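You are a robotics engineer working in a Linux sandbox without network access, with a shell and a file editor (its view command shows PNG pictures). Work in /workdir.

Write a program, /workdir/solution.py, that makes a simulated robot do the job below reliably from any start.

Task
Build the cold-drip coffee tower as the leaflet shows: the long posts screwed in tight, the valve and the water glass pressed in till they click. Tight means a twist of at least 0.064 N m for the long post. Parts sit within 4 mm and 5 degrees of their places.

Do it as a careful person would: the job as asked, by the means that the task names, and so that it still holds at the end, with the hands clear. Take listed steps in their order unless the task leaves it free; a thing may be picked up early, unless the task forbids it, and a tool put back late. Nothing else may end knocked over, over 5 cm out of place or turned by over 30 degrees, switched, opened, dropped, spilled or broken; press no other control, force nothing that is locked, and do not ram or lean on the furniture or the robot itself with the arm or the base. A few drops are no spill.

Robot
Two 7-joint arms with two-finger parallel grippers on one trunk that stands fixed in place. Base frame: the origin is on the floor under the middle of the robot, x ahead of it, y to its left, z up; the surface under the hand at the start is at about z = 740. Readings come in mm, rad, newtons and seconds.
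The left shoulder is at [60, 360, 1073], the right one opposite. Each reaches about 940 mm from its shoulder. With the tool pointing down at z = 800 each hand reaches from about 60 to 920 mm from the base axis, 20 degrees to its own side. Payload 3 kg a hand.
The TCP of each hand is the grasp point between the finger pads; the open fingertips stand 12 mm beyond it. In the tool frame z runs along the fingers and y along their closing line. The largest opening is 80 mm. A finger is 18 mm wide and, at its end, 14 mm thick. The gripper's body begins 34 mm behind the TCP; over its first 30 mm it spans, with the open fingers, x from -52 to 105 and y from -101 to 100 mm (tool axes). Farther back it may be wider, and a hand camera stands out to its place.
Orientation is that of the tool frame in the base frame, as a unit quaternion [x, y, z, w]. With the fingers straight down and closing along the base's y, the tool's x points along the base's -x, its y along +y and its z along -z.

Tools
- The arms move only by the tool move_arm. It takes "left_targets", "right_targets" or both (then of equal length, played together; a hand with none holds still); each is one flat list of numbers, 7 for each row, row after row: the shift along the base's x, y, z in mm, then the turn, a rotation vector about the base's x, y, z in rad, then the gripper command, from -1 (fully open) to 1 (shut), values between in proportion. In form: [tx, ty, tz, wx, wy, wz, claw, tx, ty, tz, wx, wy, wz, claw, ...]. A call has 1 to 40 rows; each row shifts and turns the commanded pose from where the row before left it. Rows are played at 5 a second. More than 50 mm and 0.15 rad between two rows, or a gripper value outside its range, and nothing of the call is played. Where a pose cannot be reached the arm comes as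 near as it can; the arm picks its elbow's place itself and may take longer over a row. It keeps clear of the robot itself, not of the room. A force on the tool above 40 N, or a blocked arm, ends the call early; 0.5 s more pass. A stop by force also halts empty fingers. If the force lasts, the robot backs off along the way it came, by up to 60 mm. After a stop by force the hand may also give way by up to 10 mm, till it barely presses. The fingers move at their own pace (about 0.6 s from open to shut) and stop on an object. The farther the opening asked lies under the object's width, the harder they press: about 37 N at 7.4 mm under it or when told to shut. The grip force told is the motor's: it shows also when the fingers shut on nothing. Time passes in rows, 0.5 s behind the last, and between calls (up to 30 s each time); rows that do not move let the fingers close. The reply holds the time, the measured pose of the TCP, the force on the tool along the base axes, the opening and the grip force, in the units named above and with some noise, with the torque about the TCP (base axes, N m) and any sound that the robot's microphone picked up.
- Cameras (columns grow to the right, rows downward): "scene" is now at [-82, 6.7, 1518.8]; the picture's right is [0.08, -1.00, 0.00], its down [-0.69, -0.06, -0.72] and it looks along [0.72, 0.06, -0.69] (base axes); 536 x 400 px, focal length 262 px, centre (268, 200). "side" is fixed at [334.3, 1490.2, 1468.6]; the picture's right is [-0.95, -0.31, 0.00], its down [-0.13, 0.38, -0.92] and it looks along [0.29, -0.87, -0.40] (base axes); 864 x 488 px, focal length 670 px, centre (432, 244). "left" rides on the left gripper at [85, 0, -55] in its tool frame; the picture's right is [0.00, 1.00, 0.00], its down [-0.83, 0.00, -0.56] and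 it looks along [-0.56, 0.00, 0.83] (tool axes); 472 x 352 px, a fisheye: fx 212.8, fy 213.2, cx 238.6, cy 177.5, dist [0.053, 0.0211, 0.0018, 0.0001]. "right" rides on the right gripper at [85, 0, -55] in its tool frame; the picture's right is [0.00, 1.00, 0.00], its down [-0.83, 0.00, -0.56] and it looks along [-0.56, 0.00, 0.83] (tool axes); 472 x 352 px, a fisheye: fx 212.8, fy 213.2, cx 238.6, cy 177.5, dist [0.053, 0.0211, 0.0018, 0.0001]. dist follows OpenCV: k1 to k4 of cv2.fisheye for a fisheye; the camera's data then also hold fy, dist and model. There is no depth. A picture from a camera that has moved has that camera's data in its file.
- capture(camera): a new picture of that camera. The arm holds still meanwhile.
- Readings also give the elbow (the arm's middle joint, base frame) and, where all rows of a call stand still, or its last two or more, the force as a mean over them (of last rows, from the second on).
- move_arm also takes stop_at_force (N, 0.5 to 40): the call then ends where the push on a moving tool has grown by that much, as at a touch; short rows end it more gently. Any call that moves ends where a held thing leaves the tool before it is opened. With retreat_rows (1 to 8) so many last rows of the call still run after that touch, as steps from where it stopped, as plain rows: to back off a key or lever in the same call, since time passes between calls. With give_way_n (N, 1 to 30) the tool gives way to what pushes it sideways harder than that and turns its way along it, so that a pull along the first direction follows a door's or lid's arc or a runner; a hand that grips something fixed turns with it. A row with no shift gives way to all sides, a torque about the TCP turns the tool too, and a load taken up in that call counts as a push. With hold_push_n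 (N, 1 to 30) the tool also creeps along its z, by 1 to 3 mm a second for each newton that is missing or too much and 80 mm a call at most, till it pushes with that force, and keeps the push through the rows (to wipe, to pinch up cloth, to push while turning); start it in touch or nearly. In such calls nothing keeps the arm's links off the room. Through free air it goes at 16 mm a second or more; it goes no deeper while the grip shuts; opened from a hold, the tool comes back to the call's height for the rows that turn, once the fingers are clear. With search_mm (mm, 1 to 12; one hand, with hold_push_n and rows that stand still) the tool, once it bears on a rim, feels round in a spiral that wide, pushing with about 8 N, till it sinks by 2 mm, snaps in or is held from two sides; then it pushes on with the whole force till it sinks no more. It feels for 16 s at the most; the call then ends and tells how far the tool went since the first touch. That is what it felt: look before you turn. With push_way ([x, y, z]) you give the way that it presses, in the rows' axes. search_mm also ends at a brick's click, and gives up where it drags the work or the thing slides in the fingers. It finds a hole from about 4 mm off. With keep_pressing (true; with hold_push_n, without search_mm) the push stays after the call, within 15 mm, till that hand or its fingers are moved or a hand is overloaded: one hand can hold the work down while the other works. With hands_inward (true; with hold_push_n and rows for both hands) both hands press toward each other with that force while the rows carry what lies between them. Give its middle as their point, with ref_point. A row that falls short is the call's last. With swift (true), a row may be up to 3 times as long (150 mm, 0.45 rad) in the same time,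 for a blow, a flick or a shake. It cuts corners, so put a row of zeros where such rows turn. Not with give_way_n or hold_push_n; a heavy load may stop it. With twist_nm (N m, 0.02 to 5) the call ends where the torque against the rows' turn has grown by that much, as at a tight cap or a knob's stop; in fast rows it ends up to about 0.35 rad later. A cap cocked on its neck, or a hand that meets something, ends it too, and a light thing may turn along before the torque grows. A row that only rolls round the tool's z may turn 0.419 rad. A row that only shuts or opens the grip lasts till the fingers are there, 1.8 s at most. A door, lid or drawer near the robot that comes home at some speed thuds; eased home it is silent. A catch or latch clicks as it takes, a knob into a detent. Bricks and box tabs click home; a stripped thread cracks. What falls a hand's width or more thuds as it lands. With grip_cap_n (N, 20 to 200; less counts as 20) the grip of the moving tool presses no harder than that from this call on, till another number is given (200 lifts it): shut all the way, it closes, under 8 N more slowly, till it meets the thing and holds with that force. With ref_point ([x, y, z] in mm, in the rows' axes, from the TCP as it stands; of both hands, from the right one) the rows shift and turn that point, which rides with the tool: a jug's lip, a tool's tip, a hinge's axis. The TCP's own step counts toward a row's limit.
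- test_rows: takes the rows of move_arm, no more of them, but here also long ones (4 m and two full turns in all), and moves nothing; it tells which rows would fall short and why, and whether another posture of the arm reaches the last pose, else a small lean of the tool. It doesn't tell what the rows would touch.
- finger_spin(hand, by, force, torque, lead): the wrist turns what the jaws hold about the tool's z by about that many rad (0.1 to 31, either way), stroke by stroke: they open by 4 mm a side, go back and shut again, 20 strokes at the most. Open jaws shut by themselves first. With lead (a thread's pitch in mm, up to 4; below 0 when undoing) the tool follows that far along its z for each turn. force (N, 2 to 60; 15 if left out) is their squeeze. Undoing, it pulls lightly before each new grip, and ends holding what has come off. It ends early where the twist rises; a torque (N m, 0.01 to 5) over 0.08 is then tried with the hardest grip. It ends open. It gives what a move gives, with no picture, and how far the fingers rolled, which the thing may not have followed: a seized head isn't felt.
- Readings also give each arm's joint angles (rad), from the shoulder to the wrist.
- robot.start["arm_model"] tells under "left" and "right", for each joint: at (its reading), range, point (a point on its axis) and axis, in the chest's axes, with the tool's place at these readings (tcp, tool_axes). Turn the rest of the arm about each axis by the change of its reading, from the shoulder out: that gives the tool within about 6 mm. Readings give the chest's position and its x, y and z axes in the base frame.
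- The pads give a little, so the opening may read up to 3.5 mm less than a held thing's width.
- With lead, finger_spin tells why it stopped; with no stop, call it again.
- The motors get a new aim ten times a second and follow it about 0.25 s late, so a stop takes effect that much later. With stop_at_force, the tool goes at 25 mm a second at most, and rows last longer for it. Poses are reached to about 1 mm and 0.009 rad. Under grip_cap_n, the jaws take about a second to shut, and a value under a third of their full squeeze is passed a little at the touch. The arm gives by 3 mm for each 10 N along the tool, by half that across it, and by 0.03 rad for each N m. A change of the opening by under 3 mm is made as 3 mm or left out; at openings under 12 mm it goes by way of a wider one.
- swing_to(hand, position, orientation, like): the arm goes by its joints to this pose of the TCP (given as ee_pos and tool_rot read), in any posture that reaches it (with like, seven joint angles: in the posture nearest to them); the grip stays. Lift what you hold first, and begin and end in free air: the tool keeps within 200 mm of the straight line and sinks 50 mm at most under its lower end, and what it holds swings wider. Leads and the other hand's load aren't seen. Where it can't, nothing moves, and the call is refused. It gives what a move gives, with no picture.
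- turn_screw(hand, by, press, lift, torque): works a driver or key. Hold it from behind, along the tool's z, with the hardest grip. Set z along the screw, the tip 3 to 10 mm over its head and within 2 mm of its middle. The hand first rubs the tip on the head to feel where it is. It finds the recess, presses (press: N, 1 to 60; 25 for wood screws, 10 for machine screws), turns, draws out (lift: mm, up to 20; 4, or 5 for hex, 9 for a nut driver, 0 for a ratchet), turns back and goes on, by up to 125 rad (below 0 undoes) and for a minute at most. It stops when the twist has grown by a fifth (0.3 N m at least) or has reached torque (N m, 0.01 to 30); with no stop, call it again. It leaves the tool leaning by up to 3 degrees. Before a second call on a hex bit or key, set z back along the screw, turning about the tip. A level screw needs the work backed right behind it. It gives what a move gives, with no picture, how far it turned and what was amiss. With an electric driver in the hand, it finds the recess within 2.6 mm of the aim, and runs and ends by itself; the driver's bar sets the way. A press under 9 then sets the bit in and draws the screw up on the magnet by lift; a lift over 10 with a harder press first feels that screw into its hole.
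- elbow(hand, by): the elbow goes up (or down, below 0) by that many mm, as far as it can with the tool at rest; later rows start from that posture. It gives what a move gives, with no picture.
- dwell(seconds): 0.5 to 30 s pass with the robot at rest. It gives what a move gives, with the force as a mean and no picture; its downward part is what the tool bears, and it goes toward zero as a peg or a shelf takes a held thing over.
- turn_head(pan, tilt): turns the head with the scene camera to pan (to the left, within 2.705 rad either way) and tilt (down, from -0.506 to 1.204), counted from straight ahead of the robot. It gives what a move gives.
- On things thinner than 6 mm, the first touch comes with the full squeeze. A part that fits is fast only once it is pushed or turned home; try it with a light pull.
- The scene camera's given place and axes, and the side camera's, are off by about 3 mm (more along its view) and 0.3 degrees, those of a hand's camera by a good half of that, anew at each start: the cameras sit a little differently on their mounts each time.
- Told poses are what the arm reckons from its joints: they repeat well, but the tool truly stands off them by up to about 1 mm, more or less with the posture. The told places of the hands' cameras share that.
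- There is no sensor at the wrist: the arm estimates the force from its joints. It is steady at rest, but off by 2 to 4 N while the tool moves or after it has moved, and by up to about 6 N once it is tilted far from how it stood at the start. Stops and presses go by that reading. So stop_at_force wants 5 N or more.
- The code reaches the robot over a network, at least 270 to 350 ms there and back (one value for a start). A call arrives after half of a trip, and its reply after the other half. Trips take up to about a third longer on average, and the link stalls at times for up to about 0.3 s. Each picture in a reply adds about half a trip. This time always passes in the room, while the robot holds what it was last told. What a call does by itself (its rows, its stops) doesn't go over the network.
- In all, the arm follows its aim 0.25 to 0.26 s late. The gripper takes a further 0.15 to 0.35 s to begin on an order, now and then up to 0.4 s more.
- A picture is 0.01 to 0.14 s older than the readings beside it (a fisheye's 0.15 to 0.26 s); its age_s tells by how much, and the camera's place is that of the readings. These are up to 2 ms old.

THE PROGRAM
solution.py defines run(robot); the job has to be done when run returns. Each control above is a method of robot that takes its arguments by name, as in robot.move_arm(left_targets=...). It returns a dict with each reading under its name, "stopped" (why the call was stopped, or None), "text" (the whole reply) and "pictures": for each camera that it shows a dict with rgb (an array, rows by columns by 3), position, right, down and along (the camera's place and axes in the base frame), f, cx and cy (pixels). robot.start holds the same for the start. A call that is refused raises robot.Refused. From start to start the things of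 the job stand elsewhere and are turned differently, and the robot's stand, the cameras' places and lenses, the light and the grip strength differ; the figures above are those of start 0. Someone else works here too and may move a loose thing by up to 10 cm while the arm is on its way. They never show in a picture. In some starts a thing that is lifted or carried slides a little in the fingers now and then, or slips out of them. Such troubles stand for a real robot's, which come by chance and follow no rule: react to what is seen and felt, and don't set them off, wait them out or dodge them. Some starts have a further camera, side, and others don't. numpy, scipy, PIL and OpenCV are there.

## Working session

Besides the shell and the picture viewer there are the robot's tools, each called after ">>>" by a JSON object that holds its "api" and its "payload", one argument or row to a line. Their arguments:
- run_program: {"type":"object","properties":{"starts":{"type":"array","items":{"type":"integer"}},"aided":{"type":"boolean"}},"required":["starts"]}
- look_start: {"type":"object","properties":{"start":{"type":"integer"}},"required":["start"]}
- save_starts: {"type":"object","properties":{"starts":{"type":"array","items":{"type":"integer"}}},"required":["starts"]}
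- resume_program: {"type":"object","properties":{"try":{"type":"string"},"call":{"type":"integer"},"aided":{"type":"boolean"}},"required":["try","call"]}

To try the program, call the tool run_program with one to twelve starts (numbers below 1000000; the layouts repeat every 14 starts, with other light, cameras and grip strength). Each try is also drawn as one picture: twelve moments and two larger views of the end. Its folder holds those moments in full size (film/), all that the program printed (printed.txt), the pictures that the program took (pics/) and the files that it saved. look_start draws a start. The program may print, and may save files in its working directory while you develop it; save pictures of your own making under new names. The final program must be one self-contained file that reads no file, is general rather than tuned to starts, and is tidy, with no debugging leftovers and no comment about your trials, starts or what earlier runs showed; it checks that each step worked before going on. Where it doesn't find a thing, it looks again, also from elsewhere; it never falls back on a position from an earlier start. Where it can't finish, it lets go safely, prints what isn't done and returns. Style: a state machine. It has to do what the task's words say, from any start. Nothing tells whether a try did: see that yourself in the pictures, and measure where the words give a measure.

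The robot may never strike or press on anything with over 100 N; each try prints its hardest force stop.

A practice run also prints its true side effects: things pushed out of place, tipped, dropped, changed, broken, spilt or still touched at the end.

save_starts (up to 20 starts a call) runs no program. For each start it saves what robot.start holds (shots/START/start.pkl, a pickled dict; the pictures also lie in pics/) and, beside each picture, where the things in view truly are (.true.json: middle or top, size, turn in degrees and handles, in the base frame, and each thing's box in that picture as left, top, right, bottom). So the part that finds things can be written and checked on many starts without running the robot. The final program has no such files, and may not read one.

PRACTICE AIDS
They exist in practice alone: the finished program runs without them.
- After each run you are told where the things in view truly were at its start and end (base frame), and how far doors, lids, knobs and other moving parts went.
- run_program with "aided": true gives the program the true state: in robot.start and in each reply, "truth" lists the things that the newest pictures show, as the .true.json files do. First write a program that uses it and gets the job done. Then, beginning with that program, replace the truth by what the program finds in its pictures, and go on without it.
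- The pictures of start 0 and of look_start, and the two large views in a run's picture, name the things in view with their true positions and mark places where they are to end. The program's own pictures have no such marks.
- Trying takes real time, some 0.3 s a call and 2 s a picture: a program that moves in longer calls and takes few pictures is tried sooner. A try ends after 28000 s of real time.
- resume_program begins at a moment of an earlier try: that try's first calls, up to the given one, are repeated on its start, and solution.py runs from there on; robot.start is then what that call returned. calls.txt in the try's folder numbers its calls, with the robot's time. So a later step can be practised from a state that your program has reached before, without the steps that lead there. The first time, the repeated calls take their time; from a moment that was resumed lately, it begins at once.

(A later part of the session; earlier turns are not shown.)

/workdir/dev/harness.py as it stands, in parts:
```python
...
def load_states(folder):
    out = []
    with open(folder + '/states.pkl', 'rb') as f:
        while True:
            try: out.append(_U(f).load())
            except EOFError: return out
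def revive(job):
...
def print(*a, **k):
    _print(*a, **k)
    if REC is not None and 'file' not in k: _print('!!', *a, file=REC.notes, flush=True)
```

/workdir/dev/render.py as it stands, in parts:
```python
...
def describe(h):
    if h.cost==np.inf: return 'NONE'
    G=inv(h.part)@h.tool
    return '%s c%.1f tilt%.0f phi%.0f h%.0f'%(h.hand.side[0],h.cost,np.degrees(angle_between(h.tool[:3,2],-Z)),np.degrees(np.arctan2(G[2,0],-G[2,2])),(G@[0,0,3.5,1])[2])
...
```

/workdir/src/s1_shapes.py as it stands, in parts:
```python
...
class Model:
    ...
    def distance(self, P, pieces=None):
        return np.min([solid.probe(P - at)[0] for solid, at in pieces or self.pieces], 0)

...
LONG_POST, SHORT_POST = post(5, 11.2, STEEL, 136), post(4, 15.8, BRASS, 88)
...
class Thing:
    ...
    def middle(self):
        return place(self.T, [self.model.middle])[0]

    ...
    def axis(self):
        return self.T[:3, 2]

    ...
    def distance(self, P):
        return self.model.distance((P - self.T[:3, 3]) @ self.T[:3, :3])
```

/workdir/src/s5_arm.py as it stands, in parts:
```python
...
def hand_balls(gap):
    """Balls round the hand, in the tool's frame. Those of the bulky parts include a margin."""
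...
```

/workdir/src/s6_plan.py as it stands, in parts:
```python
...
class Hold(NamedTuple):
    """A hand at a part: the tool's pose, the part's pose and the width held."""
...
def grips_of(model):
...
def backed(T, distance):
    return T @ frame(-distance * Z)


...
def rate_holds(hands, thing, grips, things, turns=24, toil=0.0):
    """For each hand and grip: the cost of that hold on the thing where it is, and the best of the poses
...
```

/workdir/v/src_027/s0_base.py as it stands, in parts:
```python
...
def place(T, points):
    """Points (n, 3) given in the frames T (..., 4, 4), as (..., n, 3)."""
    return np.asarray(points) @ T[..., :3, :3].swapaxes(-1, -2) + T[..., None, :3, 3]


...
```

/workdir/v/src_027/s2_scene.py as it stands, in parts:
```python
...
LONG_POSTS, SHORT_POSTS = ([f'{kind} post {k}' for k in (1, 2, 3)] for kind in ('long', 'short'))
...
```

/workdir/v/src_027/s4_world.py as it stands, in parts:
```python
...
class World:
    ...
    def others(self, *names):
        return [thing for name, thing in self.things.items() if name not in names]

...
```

>>> {"api": "run_program", "payload": {
  "starts": [69,70,71,72,73,74,75,76,77,78],
  "aided": true
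}}

```text
start 69: the program ran to its end; ended at 1003 s after 460 calls; force stops 0; side effects: none; picture: runs/028_start69/film.png
truly, at the start (base frame, mm): tower base middle [778.0, 92.0, 749.0], turned -110.0 degrees; cup shelf middle [810.0, 426.0, 773.0], turned -92.0 degrees; top shelf middle [815.0, -276.0, 774.0], turned -92.0 degrees; short post middle [752.0, 290.0, 795.0], turned -92.0 degrees; short post middle [807.0, 288.0, 795.0], turned -92.0 degrees; short post middle [862.0, 286.0, 795.0], turned -92.0 degrees; coffee flask middle [632.0, -131.0, 786.0], turned -68.0 degrees; grounds cup middle [676.0, -314.0, 783.0], turned -100.0 degrees; drip screen middle [720.0, -401.0, 757.0], turned 74.0 degrees; walnut lid middle [635.0, 297.0, 764.0], turned -180.0 degrees; long post middle [692.0, 488.0, 819.0], turned -92.0 degrees; long post middle [690.0, 428.0, 819.0], turned -92.0 degrees; long post middle [687.0, 368.0, 819.0], turned -92.0 degrees; drip valve middle [698.0, -71.0, 751.0], turned -78.0 degrees; water glass middle [852.0, -9.0, 769.0], turned -87.0 degrees; post board middle [768.0, 380.0, 754.0], turned -92.0 degrees
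truly, at the end (base frame, mm): tower base middle [737.0, 107.0, 749.0], turned -111.0 degrees; cup shelf middle [738.0, 107.0, 881.0], turned -110.0 degrees; top shelf middle [738.0, 106.0, 962.0], turned -110.0 degrees; short post middle [680.0, 128.0, 919.0], turned -101.0 degrees; short post middle [748.0, 45.0, 919.0], turned -126.0 degrees; short post middle [786.0, 146.0, 919.0], turned -120.0 degrees; coffee flask middle [736.0, 107.0, 787.0], turned -42.0 degrees; grounds cup middle [738.0, 106.0, 867.0], turned -65.0 degrees; drip screen middle [739.0, 106.0, 901.0], turned -23.0 degrees; walnut lid middle [738.0, 106.0, 1066.0], turned -160.0 degrees; long post middle [795.0, 85.0, 815.0], turned -142.0 degrees; long post middle [689.0, 67.0, 815.0], turned -145.0 degrees; long post middle [726.0, 168.0, 815.0], turned -94.0 degrees; drip valve middle [738.0, 106.0, 962.0], turned 71.0 degrees; water glass middle [738.0, 106.0, 1019.0], turned 144.0 degrees
The tower is built.

start 70: the program ran to its end; ended at 1168 s after 502 calls; force stops 0; side effects: none; picture: runs/028_start70/film.png
truly, at the start (base frame, mm): tower base middle [706.0, 111.0, 749.0], turned -90.0 degrees; cup shelf middle [816.0, 497.0, 773.0], turned -85.0 degrees; top shelf middle [785.0, -235.0, 774.0], turned -90.0 degrees; short post middle [776.0, 354.0, 795.0], turned -85.0 degrees; short post middle [831.0, 359.0, 795.0], turned -85.0 degrees; short post middle [886.0, 364.0, 795.0], turned -85.0 degrees; coffee flask middle [640.0, -36.0, 782.0], turned 27.0 degrees; grounds cup middle [640.0, -183.0, 785.0], turned -90.0 degrees; drip screen middle [609.0, -334.0, 764.0], turned 106.0 degrees; walnut lid middle [652.0, 259.0, 754.0], turned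 118.0 degrees; long post middle [692.0, 542.0, 819.0], turned -85.0 degrees; long post middle [697.0, 483.0, 819.0], turned -85.0 degrees; long post middle [702.0, 423.0, 819.0], turned -85.0 degrees; drip valve middle [710.0, -11.0, 752.0], turned 164.0 degrees; water glass middle [783.0, -8.0, 771.0], turned 104.0 degrees; glassware board middle [730.0, -188.0, 769.0], turned -90.0 degrees
truly, at the end (base frame, mm): tower base middle [705.0, 110.0, 749.0], turned -91.0 degrees; cup shelf middle [704.0, 110.0, 881.0], turned -91.0 degrees; top shelf middle [705.0, 109.0, 962.0], turned -91.0 degrees; short post middle [736.0, 163.0, 919.0], turned -105.0 degrees; short post middle [642.0, 111.0, 919.0], turned -134.0 degrees; short post middle [734.0, 55.0, 919.0], turned -135.0 degrees; coffee flask middle [704.0, 110.0, 787.0], turned 17.0 degrees; grounds cup middle [704.0, 109.0, 867.0], turned -102.0 degrees; drip screen middle [705.0, 109.0, 901.0], turned -148.0 degrees; walnut lid middle [705.0, 107.0, 1066.0], turned 140.0 degrees; long post middle [672.0, 57.0, 815.0], turned -124.0 degrees; long post middle [675.0, 165.0, 815.0], turned -127.0 degrees; long post middle [767.0, 109.0, 815.0], turned -94.0 degrees; drip valve middle [705.0, 109.0, 962.0], turned 82.0 degrees; water glass middle [705.0, 108.0, 1019.0], turned 142.0 degrees
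water glass: it lies otherwise than it did
lid: it lies otherwise than it did
The tower is built.

start 71: the program ran to its end; ended at 998 s after 468 calls; force stops 0; side effects: none; picture: runs/028_start71/film.png
truly, at the start (base frame, mm): tower base middle [734.0, 75.0, 749.0], turned -100.0 degrees; cup shelf middle [768.0, 442.0, 773.0], turned -85.0 degrees; top shelf middle [766.0, -318.0, 774.0], turned -90.0 degrees; short post middle [729.0, 299.0, 795.0], turned -85.0 degrees; short post middle [784.0, 304.0, 795.0], turned -85.0 degrees; short post middle [838.0, 309.0, 795.0], turned -85.0 degrees; coffee flask middle [654.0, -169.0, 786.0], turned 83.0 degrees; grounds cup middle [618.0, -439.0, 773.0], turned 69.0 degrees; drip screen middle [592.0, -339.0, 767.0], turned 87.0 degrees; walnut lid middle [648.0, 226.0, 760.0], turned 112.0 degrees; long post middle [643.0, 487.0, 819.0], turned -85.0 degrees; long post middle [649.0, 428.0, 819.0], turned -85.0 degrees; long post middle [654.0, 368.0, 819.0], turned -85.0 degrees; drip valve middle [774.0, -62.0, 752.0], turned -172.0 degrees; water glass middle [923.0, -144.0, 769.0], turned -33.0 degrees; post board middle [733.0, 390.0, 754.0], turned -85.0 degrees
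truly, at the end (base frame, mm): tower base middle [719.0, 82.0, 749.0], turned -106.0 degrees; cup shelf middle [719.0, 82.0, 881.0], turned -105.0 degrees; top shelf middle [719.0, 81.0, 962.0], turned 134.0 degrees; short post middle [659.0, 98.0, 919.0], turned -113.0 degrees; short post middle [734.0, 22.0, 919.0], turned -128.0 degrees; short post middle [763.0, 125.0, 919.0], turned -82.0 degrees; coffee flask middle [719.0, 82.0, 787.0], turned 95.0 degrees; grounds cup middle [719.0, 81.0, 867.0], turned 59.0 degrees; drip screen middle [719.0, 81.0, 901.0], turned 27.0 degrees; walnut lid middle [719.0, 81.0, 1066.0], turned 126.0 degrees; long post middle [779.0, 65.0, 815.0], turned -84.0 degrees; long post middle [675.0, 39.0, 815.0], turned -140.0 degrees; long post middle [704.0, 142.0, 815.0], turned -110.0 degrees; drip valve middle [719.0, 81.0, 962.0], turned -104.0 degrees; water glass middle [719.0, 81.0, 1019.0], turned -54.0 degrees; post board middle [732.0, 390.0, 754.0], turned -85.0 degrees
The tower is built.

start 72: the program ran to its end; ended at 1122 s after 492 calls; force stops 0; side effects: none; picture: runs/028_start72/film.png
truly, at the start (base frame, mm): tower base middle [777.0, 51.0, 749.0], turned -70.0 degrees; cup shelf middle [850.0, 377.0, 773.0], turned -88.0 degrees; top shelf middle [871.0, -324.0, 774.0], turned -85.0 degrees; short post middle [802.0, 237.0, 795.0], turned -88.0 degrees; short post middle [857.0, 239.0, 795.0], turned -88.0 degrees; short post middle [912.0, 240.0, 795.0], turned -88.0 degrees; coffee flask middle [722.0, -136.0, 782.0], turned 94.0 degrees; grounds cup middle [625.0, -263.0, 767.0], turned 101.0 degrees; drip screen middle [738.0, -436.0, 764.0], turned -19.0 degrees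; walnut lid middle [745.0, 204.0, 764.0], turned 99.0 degrees; long post middle [729.0, 430.0, 819.0], turned -88.0 degrees; long post middle [730.0, 370.0, 819.0], turned -88.0 degrees; long post middle [732.0, 310.0, 819.0], turned -88.0 degrees; drip valve middle [899.0, -224.0, 762.0], turned -110.0 degrees; water glass middle [792.0, -117.0, 771.0], turned 66.0 degrees; post board middle [812.0, 327.0, 754.0], turned -88.0 degrees
truly, at the end (base frame, mm): tower base middle [740.0, 71.0, 749.0], turned -69.0 degrees; cup shelf middle [740.0, 71.0, 881.0], turned -69.0 degrees; top shelf middle [741.0, 71.0, 962.0], turned -69.0 degrees; short post middle [750.0, 133.0, 919.0], turned -81.0 degrees; short post middle [682.0, 49.0, 919.0], turned -130.0 degrees; short post middle [788.0, 32.0, 919.0], turned -92.0 degrees; coffee flask middle [741.0, 71.0, 787.0], turned 113.0 degrees; grounds cup middle [740.0, 70.0, 867.0], turned -160.0 degrees; drip screen middle [742.0, 70.0, 901.0], turned 71.0 degrees; walnut lid middle [741.0, 71.0, 1066.0], turned 109.0 degrees; long post middle [731.0, 10.0, 815.0], turned -103.0 degrees; long post middle [692.0, 110.0, 815.0], turned -89.0 degrees; long post middle [798.0, 94.0, 815.0], turned -111.0 degrees; drip valve middle [741.0, 71.0, 962.0], turned -39.0 degrees; water glass middle [741.0, 71.0, 1019.0], turned 16.0 degrees
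The tower is built.

start 73: the program ran to its end; ended at 1079 s after 481 calls; force stops 0; side effects: none; picture: runs/028_start73/film.png
truly, at the start (base frame, mm): tower base middle [735.0, 122.0, 749.0], turned -102.0 degrees; cup shelf middle [812.0, 469.0, 773.0], turned -93.0 degrees; top shelf middle [802.0, -226.0, 774.0], turned -92.0 degrees; short post middle [754.0, 333.0, 795.0], turned -93.0 degrees; short post middle [809.0, 330.0, 795.0], turned -93.0 degrees; short post middle [863.0, 328.0, 795.0], turned -93.0 degrees; coffee flask middle [599.0, -23.0, 782.0], turned 166.0 degrees; grounds cup middle [620.0, -234.0, 783.0], turned 85.0 degrees; drip screen middle [661.0, -365.0, 757.0], turned 74.0 degrees; walnut lid middle [889.0, 264.0, 760.0], turned -26.0 degrees; long post middle [694.0, 530.0, 819.0], turned -93.0 degrees; long post middle [692.0, 470.0, 819.0], turned -93.0 degrees; long post middle [689.0, 411.0, 819.0], turned -93.0 degrees; drip valve middle [577.0, 120.0, 752.0], turned -148.0 degrees; water glass middle [810.0, -47.0, 779.0], turned -75.0 degrees; glassware board middle [748.0, -177.0, 769.0], turned -92.0 degrees
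truly, at the end (base frame, mm): tower base middle [734.0, 124.0, 749.0], turned -104.0 degrees; cup shelf middle [735.0, 124.0, 881.0], turned -104.0 degrees; top shelf middle [736.0, 125.0, 962.0], turned -104.0 degrees; short post middle [675.0, 140.0, 919.0], turned -104.0 degrees; short post middle [752.0, 64.0, 919.0], turned -126.0 degrees; short post middle [778.0, 169.0, 919.0], turned -113.0 degrees; coffee flask middle [734.0, 123.0, 787.0], turned -151.0 degrees; grounds cup middle [736.0, 125.0, 867.0], turned -25.0 degrees; drip screen middle [736.0, 125.0, 901.0], turned 117.0 degrees; walnut lid middle [736.0, 124.0, 1066.0], turned -62.0 degrees; long post middle [794.0, 108.0, 815.0], turned -98.0 degrees; long post middle [691.0, 79.0, 815.0], turned -118.0 degrees; long post middle [717.0, 183.0, 815.0], turned -127.0 degrees; drip valve middle [736.0, 125.0, 962.0], turned 145.0 degrees; water glass middle [736.0, 125.0, 1019.0], turned -91.0 degrees; post board middle [769.0, 422.0, 754.0], turned -93.0 degrees
The tower is built.

start 74: the program ran to its end; ended at 1163 s after 510 calls; force stops 0; side effects: none; picture: runs/028_start74/film.png
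truly, at the start (base frame, mm): tower base middle [728.0, 60.0, 749.0], turned -72.0 degrees; cup shelf middle [795.0, 406.0, 773.0], turned -105.0 degrees; top shelf middle [777.0, -297.0, 774.0], turned -94.0 degrees; short post middle [708.0, 286.0, 795.0], turned -105.0 degrees; short post middle [761.0, 272.0, 795.0], turned -105.0 degrees; short post middle [814.0, 257.0, 795.0], turned -105.0 degrees; coffee flask middle [604.0, -113.0, 786.0], turned 139.0 degrees; grounds cup middle [636.0, -235.0, 785.0], turned -94.0 degrees; drip screen middle [560.0, -306.0, 761.0], turned -23.0 degrees; walnut lid middle [756.0, 210.0, 760.0], turned -10.0 degrees; long post middle [694.0, 492.0, 819.0], turned -105.0 degrees; long post middle [678.0, 435.0, 819.0], turned -105.0 degrees; long post middle [662.0, 377.0, 819.0], turned -105.0 degrees; drip valve middle [559.0, 29.0, 752.0], turned 146.0 degrees; water glass middle [906.0, -176.0, 769.0], turned -87.0 degrees; glassware board middle [726.0, -246.0, 769.0], turned -94.0 degrees
truly, at the end (base frame, mm): tower base middle [726.0, 61.0, 749.0], turned -72.0 degrees; cup shelf middle [727.0, 61.0, 881.0], turned 167.0 degrees; top shelf middle [727.0, 62.0, 962.0], turned -73.0 degrees; short post middle [740.0, 122.0, 919.0], turned -135.0 degrees; short post middle [667.0, 43.0, 919.0], turned -124.0 degrees; short post middle [772.0, 19.0, 919.0], turned -131.0 degrees; coffee flask middle [726.0, 61.0, 787.0], turned 152.0 degrees; grounds cup middle [726.0, 62.0, 867.0], turned -75.0 degrees; drip screen middle [727.0, 63.0, 901.0], turned -99.0 degrees; walnut lid middle [728.0, 61.0, 1066.0], turned 0.0 degrees; long post middle [713.0, 0.0, 815.0], turned -176.0 degrees; long post middle [681.0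, 103.0, 815.0], turned -156.0 degrees; long post middle [786.0, 80.0, 815.0], turned -154.0 degrees; drip valve middle [727.0, 62.0, 962.0], turned 114.0 degrees; water glass middle [727.0, 62.0, 1019.0], turned 6.0 degrees; post board middle [744.0, 370.0, 754.0], turned -105.0 degrees
The tower is built.

start 75: the program ran to its end; ended at 867 s after 383 calls; force stops 0; side effects: none; picture: runs/028_start75/film.png
truly, at the start (base frame, mm): tower base middle [706.0, 3.0, 749.0], turned -67.0 degrees; cup shelf middle [800.0, 376.0, 773.0], turned -89.0 degrees; top shelf middle [805.0, -372.0, 774.0], turned -110.0 degrees; short post middle [750.0, 237.0, 795.0], turned -89.0 degrees; short post middle [805.0, 238.0, 795.0], turned -89.0 degrees; short post middle [860.0, 239.0, 795.0], turned -89.0 degrees; coffee flask middle [697.0, -160.0, 786.0], turned -97.0 degrees; grounds cup middle [687.0, -273.0, 785.0], turned -110.0 degrees; drip screen middle [643.0, -333.0, 767.0], turned -74.0 degrees; walnut lid middle [602.0, 164.0, 754.0], turned -115.0 degrees; long post middle [679.0, 431.0, 819.0], turned -89.0 degrees; long post middle [680.0, 371.0, 819.0], turned -89.0 degrees; long post middle [681.0, 311.0, 819.0], turned -89.0 degrees; drip valve middle [828.0, -235.0, 762.0], turned 56.0 degrees; water glass middle [897.0, -151.0, 771.0], turned -32.0 degrees; glassware board middle [770.0, -308.0, 769.0], turned -110.0 degrees
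truly, at the end (base frame, mm): tower base middle [705.0, 6.0, 749.0], turned -70.0 degrees; cup shelf middle [706.0, 6.0, 881.0], turned -70.0 degrees; top shelf middle [805.0, -372.0, 774.0], turned -110.0 degrees; short post middle [736.0, 102.0, 758.0], turned -172.0 degrees; short post middle [806.0, 238.0, 795.0], turned -89.0 degrees; short post middle [861.0, 239.0, 795.0], turned -89.0 degrees; coffee flask middle [706.0, 6.0, 787.0], turned -116.0 degrees; grounds cup middle [706.0, 6.0, 867.0], turned -105.0 degrees; drip screen middle [707.0, 6.0, 901.0], turned -88.0 degrees; walnut lid middle [602.0, 164.0, 754.0], turned -115.0 degrees; long post middle [694.0, -55.0, 815.0], turned -112.0 degrees; long post middle [658.0, 46.0, 815.0], turned -110.0 degrees; long post middle [764.0, 28.0, 815.0], turned -133.0 degrees; drip valve middle [828.0, -235.0, 762.0], turned 56.0 degrees; water glass middle [897.0, -151.0, 771.0], turned -32.0 degrees
long post 2: it has slipped out
short post 1: it has slipped out
short post 1: no hand can get at it
short post 1: no hand can get at it
short post 1: no hand can get at it
Not done: short post 1, short post 2, short post 3, top shelf, valve, water glass, lid

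start 76: the program ran to its end; ended at 1063 s after 487 calls; force stops 0; side effects: none; picture: runs/028_start76/film.png
truly, at the start (base frame, mm): tower base middle [739.0, 76.0, 749.0], turned -83.0 degrees; cup shelf middle [794.0, 425.0, 773.0], turned -91.0 degrees; top shelf middle [810.0, -261.0, 774.0], turned -82.0 degrees; short post middle [740.0, 287.0, 795.0], turned -91.0 degrees; short post middle [795.0, 286.0, 795.0], turned -91.0 degrees; short post middle [850.0, 286.0, 795.0], turned -91.0 degrees; coffee flask middle [582.0, 2.0, 776.0], turned -103.0 degrees; grounds cup middle [659.0, -230.0, 785.0], turned -82.0 degrees; drip screen middle [686.0, -294.0, 767.0], turned -159.0 degrees; walnut lid middle [624.0, 223.0, 760.0], turned -40.0 degrees; long post middle [675.0, 483.0, 819.0], turned -91.0 degrees; long post middle [674.0, 423.0, 819.0], turned -91.0 degrees; long post middle [673.0, 363.0, 819.0], turned -91.0 degrees; drip valve middle [623.0, -81.0, 754.0], turned 173.0 degrees; water glass middle [780.0, -134.0, 779.0], turned 25.0 degrees; glassware board middle [748.0, -222.0, 769.0], turned -82.0 degrees
truly, at the end (base frame, mm): tower base middle [733.0, 80.0, 749.0], turned -85.0 degrees; cup shelf middle [733.0, 81.0, 881.0], turned -85.0 degrees; top shelf middle [734.0, 81.0, 962.0], turned -85.0 degrees; short post middle [760.0, 137.0, 919.0], turned -95.0 degrees; short post middle [672.0, 75.0, 919.0], turned -105.0 degrees; short post middle [769.0, 30.0, 919.0], turned -123.0 degrees; coffee flask middle [733.0, 82.0, 787.0], turned -40.0 degrees; grounds cup middle [734.0, 82.0, 867.0], turned -163.0 degrees; drip screen middle [734.0, 83.0, 901.0], turned 149.0 degrees; walnut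 lid middle [735.0, 80.0, 1066.0], turned -10.0 degrees; long post middle [707.0, 24.0, 815.0], turned -122.0 degrees; long post middle [697.0, 131.0, 815.0], turned -131.0 degrees; long post middle [794.0, 86.0, 815.0], turned -155.0 degrees; drip valve middle [734.0, 80.0, 962.0], turned 75.0 degrees; water glass middle [734.0, 80.0, 1019.0], turned -157.0 degrees
The tower is built.

start 77: the program ran to its end; ended at 1115 s after 495 calls; force stops 1, the hardest at 52 N; side effects: none; picture: runs/028_start77/film.png
truly, at the start (base frame, mm): tower base middle [728.0, 77.0, 749.0], turned -80.0 degrees; cup shelf middle [802.0, 433.0, 773.0], turned -86.0 degrees; top shelf middle [821.0, -306.0, 774.0], turned -97.0 degrees; short post middle [761.0, 291.0, 795.0], turned -86.0 degrees; short post middle [816.0, 295.0, 795.0], turned -86.0 degrees; short post middle [870.0, 299.0, 795.0], turned -86.0 degrees; coffee flask middle [627.0, -137.0, 782.0], turned -22.0 degrees; grounds cup middle [661.0, -403.0, 773.0], turned 23.0 degrees; drip screen middle [612.0, -209.0, 757.0], turned 160.0 degrees; walnut lid middle [887.0, 237.0, 760.0], turned -164.0 degrees; long post middle [679.0, 480.0, 819.0], turned -86.0 degrees; long post middle [683.0, 420.0, 819.0], turned -86.0 degrees; long post middle [687.0, 361.0, 819.0], turned -86.0 degrees; drip valve middle [594.0, 56.0, 752.0], turned 136.0 degrees; water glass middle [911.0, 77.0, 769.0], turned -116.0 degrees; post board middle [766.0, 381.0, 754.0], turned -86.0 degrees
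truly, at the end (base frame, mm): tower base middle [729.0, 81.0, 749.0], turned -82.0 degrees; cup shelf middle [729.0, 81.0, 881.0], turned -82.0 degrees; top shelf middle [730.0, 81.0, 962.0], turned -82.0 degrees; short post middle [753.0, 138.0, 919.0], turned -101.0 degrees; short post middle [668.0, 72.0, 919.0], turned -91.0 degrees; short post middle [767.0, 32.0, 919.0], turned -125.0 degrees; coffee flask middle [727.0, 80.0, 787.0], turned 36.0 degrees; grounds cup middle [730.0, 81.0, 867.0], turned 72.0 degrees; drip screen middle [730.0, 81.0, 901.0], turned -177.0 degrees; walnut lid middle [731.0, 80.0, 1066.0], turned 157.0 degrees; long post middle [705.0, 24.0, 815.0], turned -151.0 degrees; long post middle [691.0, 130.0, 815.0], turned -120.0 degrees; long post middle [790.0, 90.0, 815.0], turned -142.0 degrees; drip valve middle [730.0, 80.0, 962.0], turned 163.0 degrees; water glass middle [730.0, 80.0, 1019.0], turned -12.0 degrees
The tower is built.

start 78: the program ran to its end; ended at 1085 s after 479 calls; force stops 0; side effects: none; picture: runs/028_start78/film.png
truly, at the start (base frame, mm): tower base middle [737.0, -3.0, 749.0], turned -90.0 degrees; cup shelf middle [803.0, 386.0, 773.0], turned -90.0 degrees; top shelf middle [806.0, -372.0, 774.0], turned -102.0 degrees; short post middle [751.0, 247.0, 795.0], turned -90.0 degrees; short post middle [806.0, 247.0, 795.0], turned -90.0 degrees; short post middle [861.0, 247.0, 795.0], turned -90.0 degrees; coffee flask middle [672.0, -202.0, 786.0], turned -34.0 degrees; grounds cup middle [676.0, -290.0, 785.0], turned -102.0 degrees; drip screen middle [615.0, -343.0, 767.0], turned -99.0 degrees; walnut lid middle [630.0, 232.0, 764.0], turned -141.0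 degrees; long post middle [683.0, 442.0, 819.0], turned -90.0 degrees; long post middle [683.0, 382.0, 819.0], turned -90.0 degrees; long post middle [683.0, 322.0, 819.0], turned -90.0 degrees; drip valve middle [616.0, -106.0, 752.0], turned 36.0 degrees; water glass middle [915.0, -232.0, 779.0], turned -163.0 degrees; glassware board middle [763.0, -314.0, 769.0], turned -102.0 degrees
truly, at the end (base frame, mm): tower base middle [704.0, -12.0, 749.0], turned -93.0 degrees; cup shelf middle [705.0, -13.0, 881.0], turned -93.0 degrees; top shelf middle [705.0, -13.0, 962.0], turned -93.0 degrees; short post middle [738.0, 39.0, 919.0], turned -99.0 degrees; short post middle [643.0, -10.0, 919.0], turned -139.0 degrees; short post middle [733.0, -68.0, 919.0], turned -126.0 degrees; coffee flask middle [704.0, -12.0, 787.0], turned -24.0 degrees; grounds cup middle [704.0, -13.0, 867.0], turned -105.0 degrees; drip screen middle [703.0, -13.0, 901.0], turned -114.0 degrees; walnut lid middle [705.0, -13.0, 1066.0], turned -97.0 degrees; long post middle [670.0, -65.0, 815.0], turned -161.0 degrees; long post middle [675.0, 43.0, 815.0], turned -117.0 degrees; long post middle [766.0, -15.0, 815.0], turned -53.0 degrees; drip valve middle [705.0, -13.0, 962.0], turned 149.0 degrees; water glass middle [705.0, -13.0, 1019.0], turned 118.0 degrees
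water glass: it lies otherwise than it did
The tower is built.
```

View /workdir/runs/028_start75/film.png

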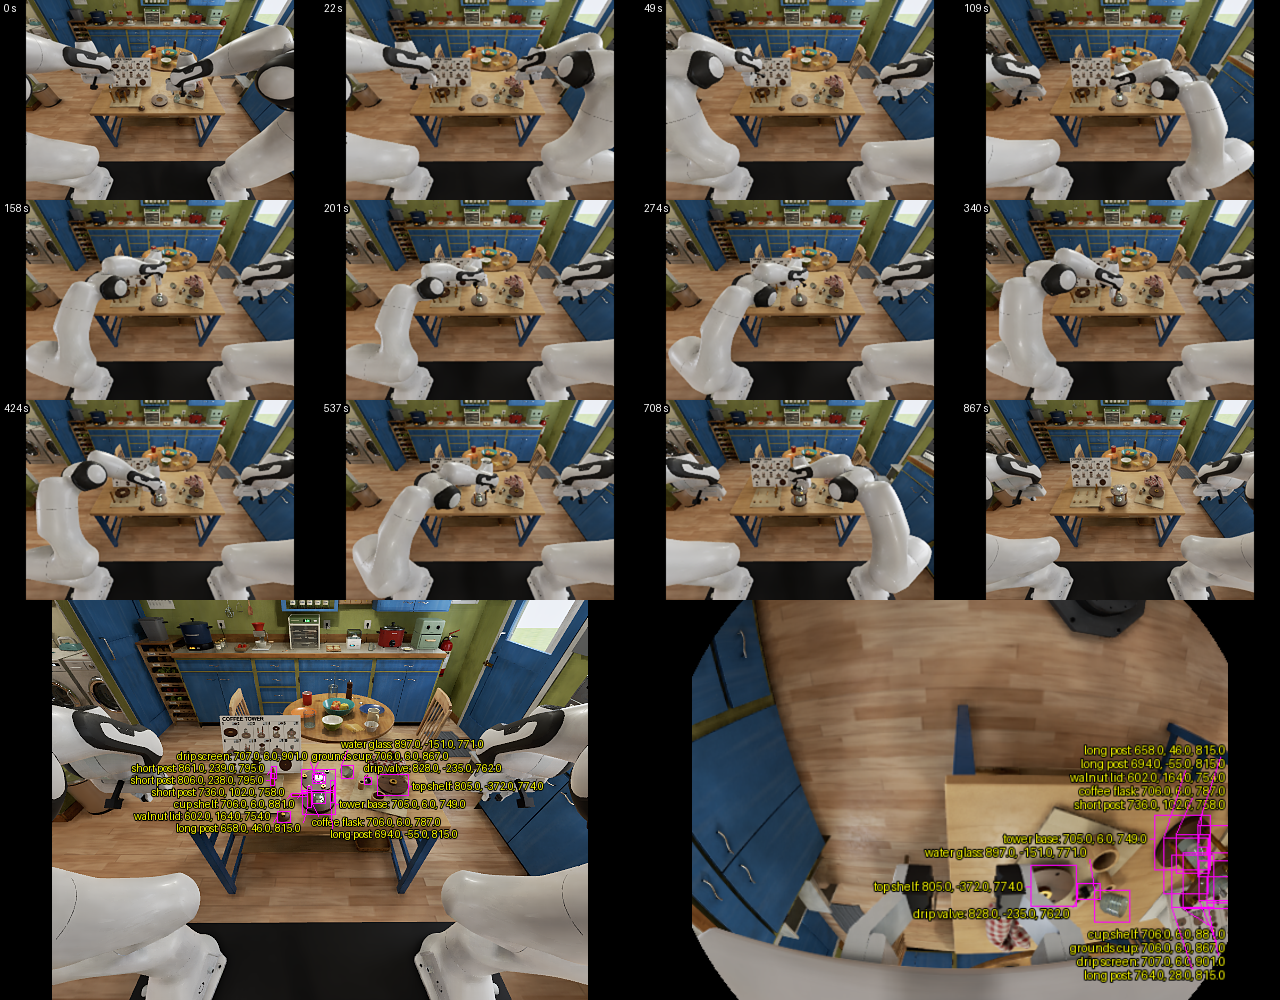

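```bash
cd /workdir; ls runs/028_start75/pics | tail -8; ./py - <<'EOF'
from render import *
S=load_states('/workdir/runs/028_start75')
n,name,job=[s for s in S if s[0]==366 and s[1]=='choose'][0]
revive(job); w=job.world
p=w['short post 1']; print(p.T, p.middle)
for t in w.others(): print(t.name, t.middle.round(), t.axis.round(2))
g=grips_of(SHORT_POST); print(len(g.T))
for excl in ([], ['base'], ['cup shelf'], ['post board'], ['lid'], ['cup shelf']+LONG_POSTS, ['leaflet']):
    c,parts=rate_holds(job.hands,p,g,w.others('short post 1',*excl),120); print(excl, c.min(1))
EOF
```

```text
422_left.json
422_left.png
424_left.json
424_left.png
426_left.json
426_left.png
428_left.json
428_left.png
[[  0.95   0.14  -0.29 748.82]
 [ -0.32   0.32  -0.89 140.45]
 [ -0.03   0.94   0.35 744.32]
 [  0.     0.     0.     1.  ]] [736.15 101.21 759.67]
base [706.   7. 749.] [0. 0. 1.]
top shelf [ 806. -372.  774.] [ 0. -0.  1.]
post board [761. 326. 754.] [-0. -0.  1.]
short post 2 [805. 238. 796.] [-0.01 -0.01  1.  ]
short post 3 [861. 238. 796.] [-0.02  0.01  1.  ]
glass board [ 770. -308.  769.] [-0. -0.  1.]
leaflet [1008.  301.  871.] [-0.87 -0.02  0.48]
water glass [ 896. -151.  773.] [-0.48  0.48  0.73]
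valve [ 828. -234.  763.] [ 0.4  -0.89  0.23]
lid [601. 163. 755.] [0.01 0.01 1.  ]
flask [706.   7. 787.] [0. 0. 1.]
long post 1 [764.  28. 815.] [0. 0. 1.]
long post 2 [658.  47. 815.] [0. 0. 1.]
long post 3 [695. -54. 815.] [0. 0. 1.]
cup shelf [706.   7. 880.] [0. 0. 1.]
grounds cup [706.   7. 868.] [0. 0. 1.]
drip screen [706.   7. 900.] [0. 0. 1.]
short post 1 [736. 101. 760.] [-0.29 -0.89  0.35]
352
[] [inf inf]
['base'] [inf inf]
['cup shelf'] [4.04 0.03]
['post board'] [ inf 0.67]
['lid'] [inf inf]
['cup shelf', 'long post 1', 'long post 2', 'long post 3'] [2.12 0.03]
['leaflet'] [inf inf]
```

```bash
cd /workdir; ./py - <<'EOF'
from render import *
S=load_states('/workdir/runs/028_start75')
n,name,job=[s for s in S if s[0]==366 and s[1]=='choose'][0]
revive(job); w=job.world
p=w['short post 1']; g=grips_of(SHORT_POST)
c,parts=rate_holds(job.hands,p,g,w.others('short post 1','post board'),120)
for k in np.argsort(c[1])[:8]:
    T=parts[1,k]@g.T[k]; h=Hold(c[1,k],job.hands[1],T,parts[1,k],14.4); print(describe(h), T[:3,3].round(), T[:3,2].round(2))
    for back in (0,20,50,80):
        b=hand_balls(22.4); P=place(backed(T,back),b[:,:3])
        out=[]
        for t in w.others('short post 1'):
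            d=t.distance(P)-b[:,3]
            if d.min()<7: out.append('%s %.1f %s %s'%(t.name,d.min(),b[d.argmin()].round(),P[d.argmin()].round()))
        print('   ',back,out)
print(w['post board'].T)
EOF
```

```text
l c0.7 tilt23 phi-90 h34 [738. 113. 763.] [ 0.06 -0.38 -0.92]
    0 ['post board -4.7 [ 95.   0. -65.  28.] [762. 222. 790.]', 'cup shelf 6.1 [ -60.    0. -135.   32.] [713. 111. 909.]']
    20 []
    50 []
    80 []
l c1.4 tilt22 phi-90 h28 [741. 118. 761.] [ 0.01 -0.37 -0.93]
    0 ['post board -5.7 [ 95.   0. -65.  28.] [767. 227. 788.]', 'short post 2 4.3 [ 95.   0. -65.  28.] [767. 227. 788.]']
    20 ['short post 2 3.1 [ 95.   0. -65.  28.] [767. 234. 807.]']
    50 ['short post 2 5.2 [ 95.   0. -65.  28.] [766. 245. 835.]']
    80 []
l c2.4 tilt22 phi-90 h34 [739. 111. 760.] [ 0.01 -0.37 -0.93]
    0 ['post board -5.9 [ 95.   0. -65.  28.] [765. 220. 787.]', 'cup shelf 1.4 [ -60.    0. -135.   32.] [720. 107. 906.]']
    20 ['short post 2 6.0 [ 95.   0. -65.  28.] [765. 227. 805.]']
    50 ['short post 2 5.8 [ 95.   0. -65.  28.] [765. 238. 833.]']
    80 []
l c2.4 tilt30 phi-90 h40 [735. 108. 765.] [ 0.26 -0.42 -0.87]
    0 ['post board -6.9 [ 95.   0. -65.  28.] [746. 220. 788.]', 'lid 4.1 [  21. -102.  -34.    4.] [638. 157. 751.]', 'cup shelf 6.7 [ -60.    0. -135.   32.] [683. 111. 903.]']
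    20 []
    50 []
    80 []
l c3.4 tilt22 phi-90 h22 [742. 124. 759.] [ 0.01 -0.37 -0.93]
    0 ['post board -7.8 [ 95.   0. -65.  28.] [769. 232. 786.]', 'short post 2 1.8 [ 95.   0. -65.  28.] [769. 232. 786.]']
    20 ['short post 2 1.3 [ 95.   0. -65.  28.] [769. 240. 805.]']
    50 ['short post 2 4.5 [ 95.   0. -65.  28.] [768. 251. 833.]']
    80 []
NONE [735.  74. 769.] [-0.84  0.54 -0.06]
    0 ['base -27.5 [  0. -27. -55.  25.] [778.  36. 747.]', 'flask -0.8 [ 95.   0. -65.  28.] [740. -35. 806.]', 'long post 1 -14.0 [  0. -27. -55.  25.] [778.  36. 747.]']
    20 ['base -18.0 [  0. -24. -23.  10.] [768.  43. 749.]', 'long post 1 -5.7 [ 21.   0. -34.   4.] [770.  29. 780.]']
    50 ['base -10.1 [  0. -21.   8.   4.] [768.  45. 752.]', 'long post 1 1.6 [  4. -21.   4.   4.] [769.  39. 754.]']
    80 ['base 0.0 [  9. -25.  12.   0.] [784.  22. 753.]', 'water glass -10.6 [  60.    0. -135.   32.] [885. -88. 803.]']
NONE [732.  76. 769.] [-0.95  0.32  0.03]
    0 ['base -19.0 [  0. -27. -55.  25.] [780.  50. 742.]', 'long post 1 -2.0 [  0. -27. -55.  25.] [780.  50. 742.]']
    20 ['base -14.0 [  4. -22. -10.   5.] [755.  56. 749.]', 'long post 1 1.5 [ 21. -26. -34.   4.] [773.  32. 751.]']
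    50 ['base -7.5 [  9. -25.  12.   0.] [762.  48. 747.]', 'leaflet -6.9 [ -60.    0. -135.   32.] [924.  71. 743.]']
    80 ['leaflet 0.9 [ -60.    0. -135.   32.] [953.  61. 742.]']
NONE [736.  75. 769.] [-0.95  0.32  0.03]
    0 ['base -16.0 [  0. -27. -55.  25.] [784.  49. 742.]', 'long post 1 -0.5 [  0. -27. -55.  25.] [784.  49. 742.]']
    20 ['base -13.5 [  0. -21.   4.   4.] [748.  63. 749.]', 'leaflet 6.8 [ -60.    0. -135.   32.] [900.  79. 744.]', 'long post 1 4.5 [ 21. -26. -34.   4.] [777.  31. 751.]']
    50 ['base -7.5 [  9. -25.  12.   0.] [766.  47. 747.]', 'leaflet -7.2 [ -60.    0. -135.   32.] [928.  70. 743.]']
    80 ['leaflet 3.1 [ -60.    0. -135.   32.] [957.  60. 742.]']
[[  1.    -0.02  -0.   760.7 ]
 [  0.02   1.    -0.   326.45]
 [  0.     0.     1.   740.  ]
 [  0.     0.     0.     1.  ]]
```

```bash
cd /workdir; ./py - <<'EOF'
import cv2, numpy as np
ims=[cv2.imread('/workdir/runs/028_start75/pics/%d_left.png'%k) for k in (422,424,426,428)]
cv2.imwrite('/workdir/dev/a.png', np.vstack([np.hstack(ims[:2]),np.hstack(ims[2:])]))
EOF
```

```text
(no output)
```

```bash
cd /workdir; for f in runs/02[0-3]_*/notes.txt runs/02[5-8]_*/notes.txt; do awk -v f=$f '/== /{st=$4" "$5" "$6" "$7} /^ +load /{print f, st, $0} /left the tool/{print f, st, "LEFT", $1,$6}' $f; done | grep -v WRONG | awk '{print}' | sed 's/runs.//; s/.notes.txt//' | cut -c1-130 | awk '/LEFT/ || /lift/' | head -90
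```

```text
021_start0 lift flask        load 0.72 [-0.64 0.19 1.21] 0.07 gap 39.20 
021_start0 lift long post 1      load 0.73 [-0.11 1.03 -0.05] 0.25 gap 15.00 
021_start0 lift long post 2      load 0.70 [0.17 0.36 -0.34] 0.32 gap 14.70 
021_start0 lift long post 3      load 0.75 [-0.04 0.5 -0.1 ] 0.16 gap 14.70 
021_start0 lift cup shelf       load 0.44 [-0.59 0.55 0.04] 0.22 gap 50.00 
021_start0 lift grounds cup       load 0.67 [0.02 0.21 -0.44] 0.08 gap 49.00 
021_start0 lift short post 1      load 0.72 [0.07 0.27 -0.33] 0.28 gap 14.70 
021_start0 lift short post 2      load 0.78 [0.19 0.4 0.18] 0.03 gap 14.00 
021_start0 lift short post 3      load 0.71 [-0.21 0.33 0.03] 0.17 gap 15.00 
021_start0 lift top shelf       load 0.56 [0.07 0.65 -0.12] 0.20 gap 37.40 
021_start0 lift water glass       load 0.59 [-0.03 0.27 0.1 ] 0.28 gap 57.00 
021_start0 lift lid        load 0.16 [-0.31 0.27 -0.48] 0.04 gap 14.30 
021_start12 lift flask        load 0.72 [-0.62 0.49 1.27] 0.30 gap 39.00 
021_start12 lift valve        load 0.69 [-0.45 -0.17 0.07] 0.28 gap 28.60 
021_start12 lift long post 1      load 0.67 [0.01 0.47 -0.35] 0.19 gap 14.80 
021_start12 lift long post 2      load 0.69 [0.68 0.47 -0.39] 0.47 gap 15.10 
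021_start12 lift long post 3      load 0.74 [0.29 0.2 -0.26] 0.35 gap 14.80 
021_start12 lift cup shelf       load 0.44 [-0.18 0.83 -0.09] 0.26 gap 50.40 
021_start12 lift grounds cup       load 0.66 [0.37 -0.14 0.1 ] 0.09 gap 48.60 
021_start12 lift drip screen       load 0.60 [-0.43 -0.29 -0.62] 0.07 gap 12.00 
021_start12 lift short post 1      load 0.70 [-0.09 0.59 -0.37] 0.07 gap 14.80 
021_start12 lift short post 2      load 0.69 [-0.19 0.56 -0.39] 0.03 gap 15.10 
021_start12 lift short post 3      load 0.70 [-0.27 0.8  0.44] 0.27 gap 15.10 
021_start12 lift top shelf       load 0.49 [-0.14 0.13 -0.27] 0.57 gap 37.70 
021_start12 lift valve        load 0.58 [-0.03 0.47 -0.33] 0.13 gap 28.90 
021_start12 lift water glass       load 0.64 [0.04 -0.46 -0.09] 0.21 gap 56.20 
021_start4 lift flask        load 0.71 [-0.24 0.68 0.79] 0.22 gap 39.30 
021_start4 lift long post 1      load 0.69 [1.67 0.02 1. ] 1.05 gap 14.80 
021_start4 lift long post 2      load 0.68 [1.02 0.44 -0.01] 0.58 gap 14.80 
021_start4 lift long post 3      load 0.75 [0.59 0.29 -0.18] 0.51 gap 15.00 
021_start4 lift cup shelf       load 0.55 [-0.35 0.21 -0.27] 0.38 gap 49.90 
021_start4 lift grounds cup       load 0.67 [0.08 0.15 -0.28] 0.04 gap 48.50 
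021_start4 lift drip screen       load 0.61 [-0.28 0.12 -0.51] 0.04 gap 12.00 
021_start7 lift flask        load 0.73 [-0.82 0.84 1.86] 0.29 gap 39.20 
021_start7 lift long post 1      load 0.72 [0.15 0.58 -0.4 ] 0.32 gap 14.80 
021_start7 lift long post 2      load 0.62 [-0.2  0.85 -0.16] 0.30 gap 15.10 
021_start7 lift long post 3      load 0.77 [0.21 -0.12 -0.24] 0.15 gap 14.80 
021_start7 lift cup shelf       load 0.50 [0.08 0.12 0.29] 0.33 gap 50.40 
021_start7 lift grounds cup       load 0.58 [0.44 0.17 -0.3 ] 0.18 gap 49.30 
021_start7 lift short post 1      load 0.76 [-0.22 -0.02 -0.34] 0.11 gap 14.80 
021_start7 lift short post 2      load 0.73 [0.38 0.11 0.06] 0.05 gap 14.00 
021_start7 lift short post 3      load 0.71 [-0.41 0.05 -0.34] 0.14 gap 14.80 
021_start7 lift top shelf       load 0.54 [0.01 0.54 -0.33] 0.62 gap 35.00 
022_start29 lift flask        load 0.68 [-0.38 0.47 2.05] 0.22 gap 39.10 
022_start29 lift long post 1      load 0.72 [0.19 -0.05 -0.37] 0.32 gap 14.90 
022_start29 lift long post 2      load 0.70 [0.81 0.18 -0.18] 0.58 gap 14.90 
022_start29 lift long post 3      load 0.72 [0.35 -0.49 -0.36] 0.45 gap 14.90 
022_start29 lift cup shelf       load 0.54 [-0.99 -0.28 -0.65] 0.27 gap 50.60 
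022_start29 lift grounds cup       load 0.62 [0.26 0.23 -0.14] 0.27 gap 48.00 
022_start29 lift drip screen       load 0.36 [0.14 0.75 0.03] 0.16 gap 11.80 
022_start29 lift short post 1      load 0.76 [0.15 -0.04 -0.5 ] 0.24 gap 14.90 
022_start29 carry short post 1 LEFT [403] 4
022_start29 lift short post 2      load 0.74 [0.27 0.99 -1.15] 0.67 gap 14.40 
022_start29 lift short post 3      load 0.73 [-0.03 0.17 -0.32] 0.03 gap 14.90 
022_start29 lift top shelf       load 0.57 [-0.19 0.72 -0.22] 0.27 gap 37.70 
022_start29 lift valve        load 0.62 [-0.19 0.72 -0.01] 0.03 gap 28.60 
022_start29 lift water glass       load 0.61 [-0.05 0.39 0.17] 0.88 gap 57.80 
022_start29 lift lid        load 0.26 [-0.25 0.2 -0.3 ] 0.21 gap 14.90 
022_start32 lift flask        load 0.72 [-0.45 1.07 0.88] 0.13 gap 39.30 
022_start32 lift long post 1      load 0.70 [0.37 0.74 -0.43] 0.34 gap 15.00 
022_start32 lift long post 2      load 0.66 [0.25 0.62 -0.27] 0.19 gap 15.00 
022_start32 lift long post 3      load 0.63 [-0.32 0.54 -0.19] 0.16 gap 13.90 
022_start32 lift cup shelf       load 0.51 [-0.28 0.33 -0.07] 0.22 gap 50.80 
022_start32 lift grounds cup       load 0.67 [0.18 0.37 0.01] 0.03 gap 48.40 
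022_start32 lift drip screen       load 0.63 [-0.18 0.55 -0.36] 0.17 gap 11.60 
022_start32 lift short post 1      load 0.74 [-0.18 0.34 -0.07] 0.47 gap 15.00 
022_start32 lift short post 2      load 0.70 [-0.05 0.41 0.07] 0.28 gap 14.00 
022_start32 lift short post 3      load 0.66 [0.13 0.63 -0.1 ] 0.05 gap 14.80 
022_start32 lift top shelf       load 0.54 [0.13 0.44 0.1 ] 0.63 gap 34.90 
022_start32 lift valve        load 0.45 [-0.06 0.48 0.13] 0.05 gap 28.30 
022_start32 lift water glass       load 0.67 [-0.54 -0.47 -0.33] 0.53 gap 56.30 
022_start32 lift lid        load 0.27 [-0.77 0.8 -0.12] 0.49 gap 14.70 
022_start32 carry lid   LEFT [666] 4
022_start32 lift lid        load 0.47 [-0.09 0.47 0.1 ] 0.15 gap 14.70 
022_start32 lift lid        load 0.53 [0.04 0.78 -0.31] 0.14 gap 14.80 
022_start35 lift flask        load 0.65 [-0.56 0.19 1.77] 0.41 gap 39.20 
022_start35 lift water glass       load 0.68 [-0.46 0.35 -0.35] 0.87 gap 56.20 
022_start35 lift long post 1      load 0.65 [0.61 0.06 -0.51] 0.66 gap 14.80 
022_start35 lift long post 2      load 0.64 [0.19 0.12 -0.3 ] 0.12 gap 15.20 
022_start35 lift long post 3      load 0.77 [0.27 -0.45 -0.31] 0.31 gap 14.80 
022_start35 lift cup shelf       load 0.62 [-0.24 -0.09 -0.29] 0.27 gap 50.00 
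022_start35 lift grounds cup       load 0.57 [0.18 -0.2  0.19] 0.36 gap 48.80 
022_start35 lift short post 1      load 0.76 [-0.36 0.04 -0.39] 0.15 gap 14.80 
022_start35 lift short post 2      load 0.72 [-0.18 0.22 -0.29] 0.04 gap 14.80 
022_start35 lift short post 3      load 0.68 [-0.61 -0.04 0.18] 0.40 gap 14.80 
022_start35 lift top shelf       load 0.57 [-0.3 -0.73 -0.05] 0.40 gap 34.80 
022_start35 lift water glass       load 0.70 [-0.19 -0.23 0.94] 0.24 gap 56.60 
022_start35 lift lid        load 0.55 [-0.04 0.29 0.07] 0.16 gap 14.40 
022_start40 lift flask        load 0.72 [-0.27 0.41 0.87] 0.24 gap 38.20 
022_start40 lift valve        load 0.64 [-0.51 0.19 -0.23] 0.27 gap 28.50 
```

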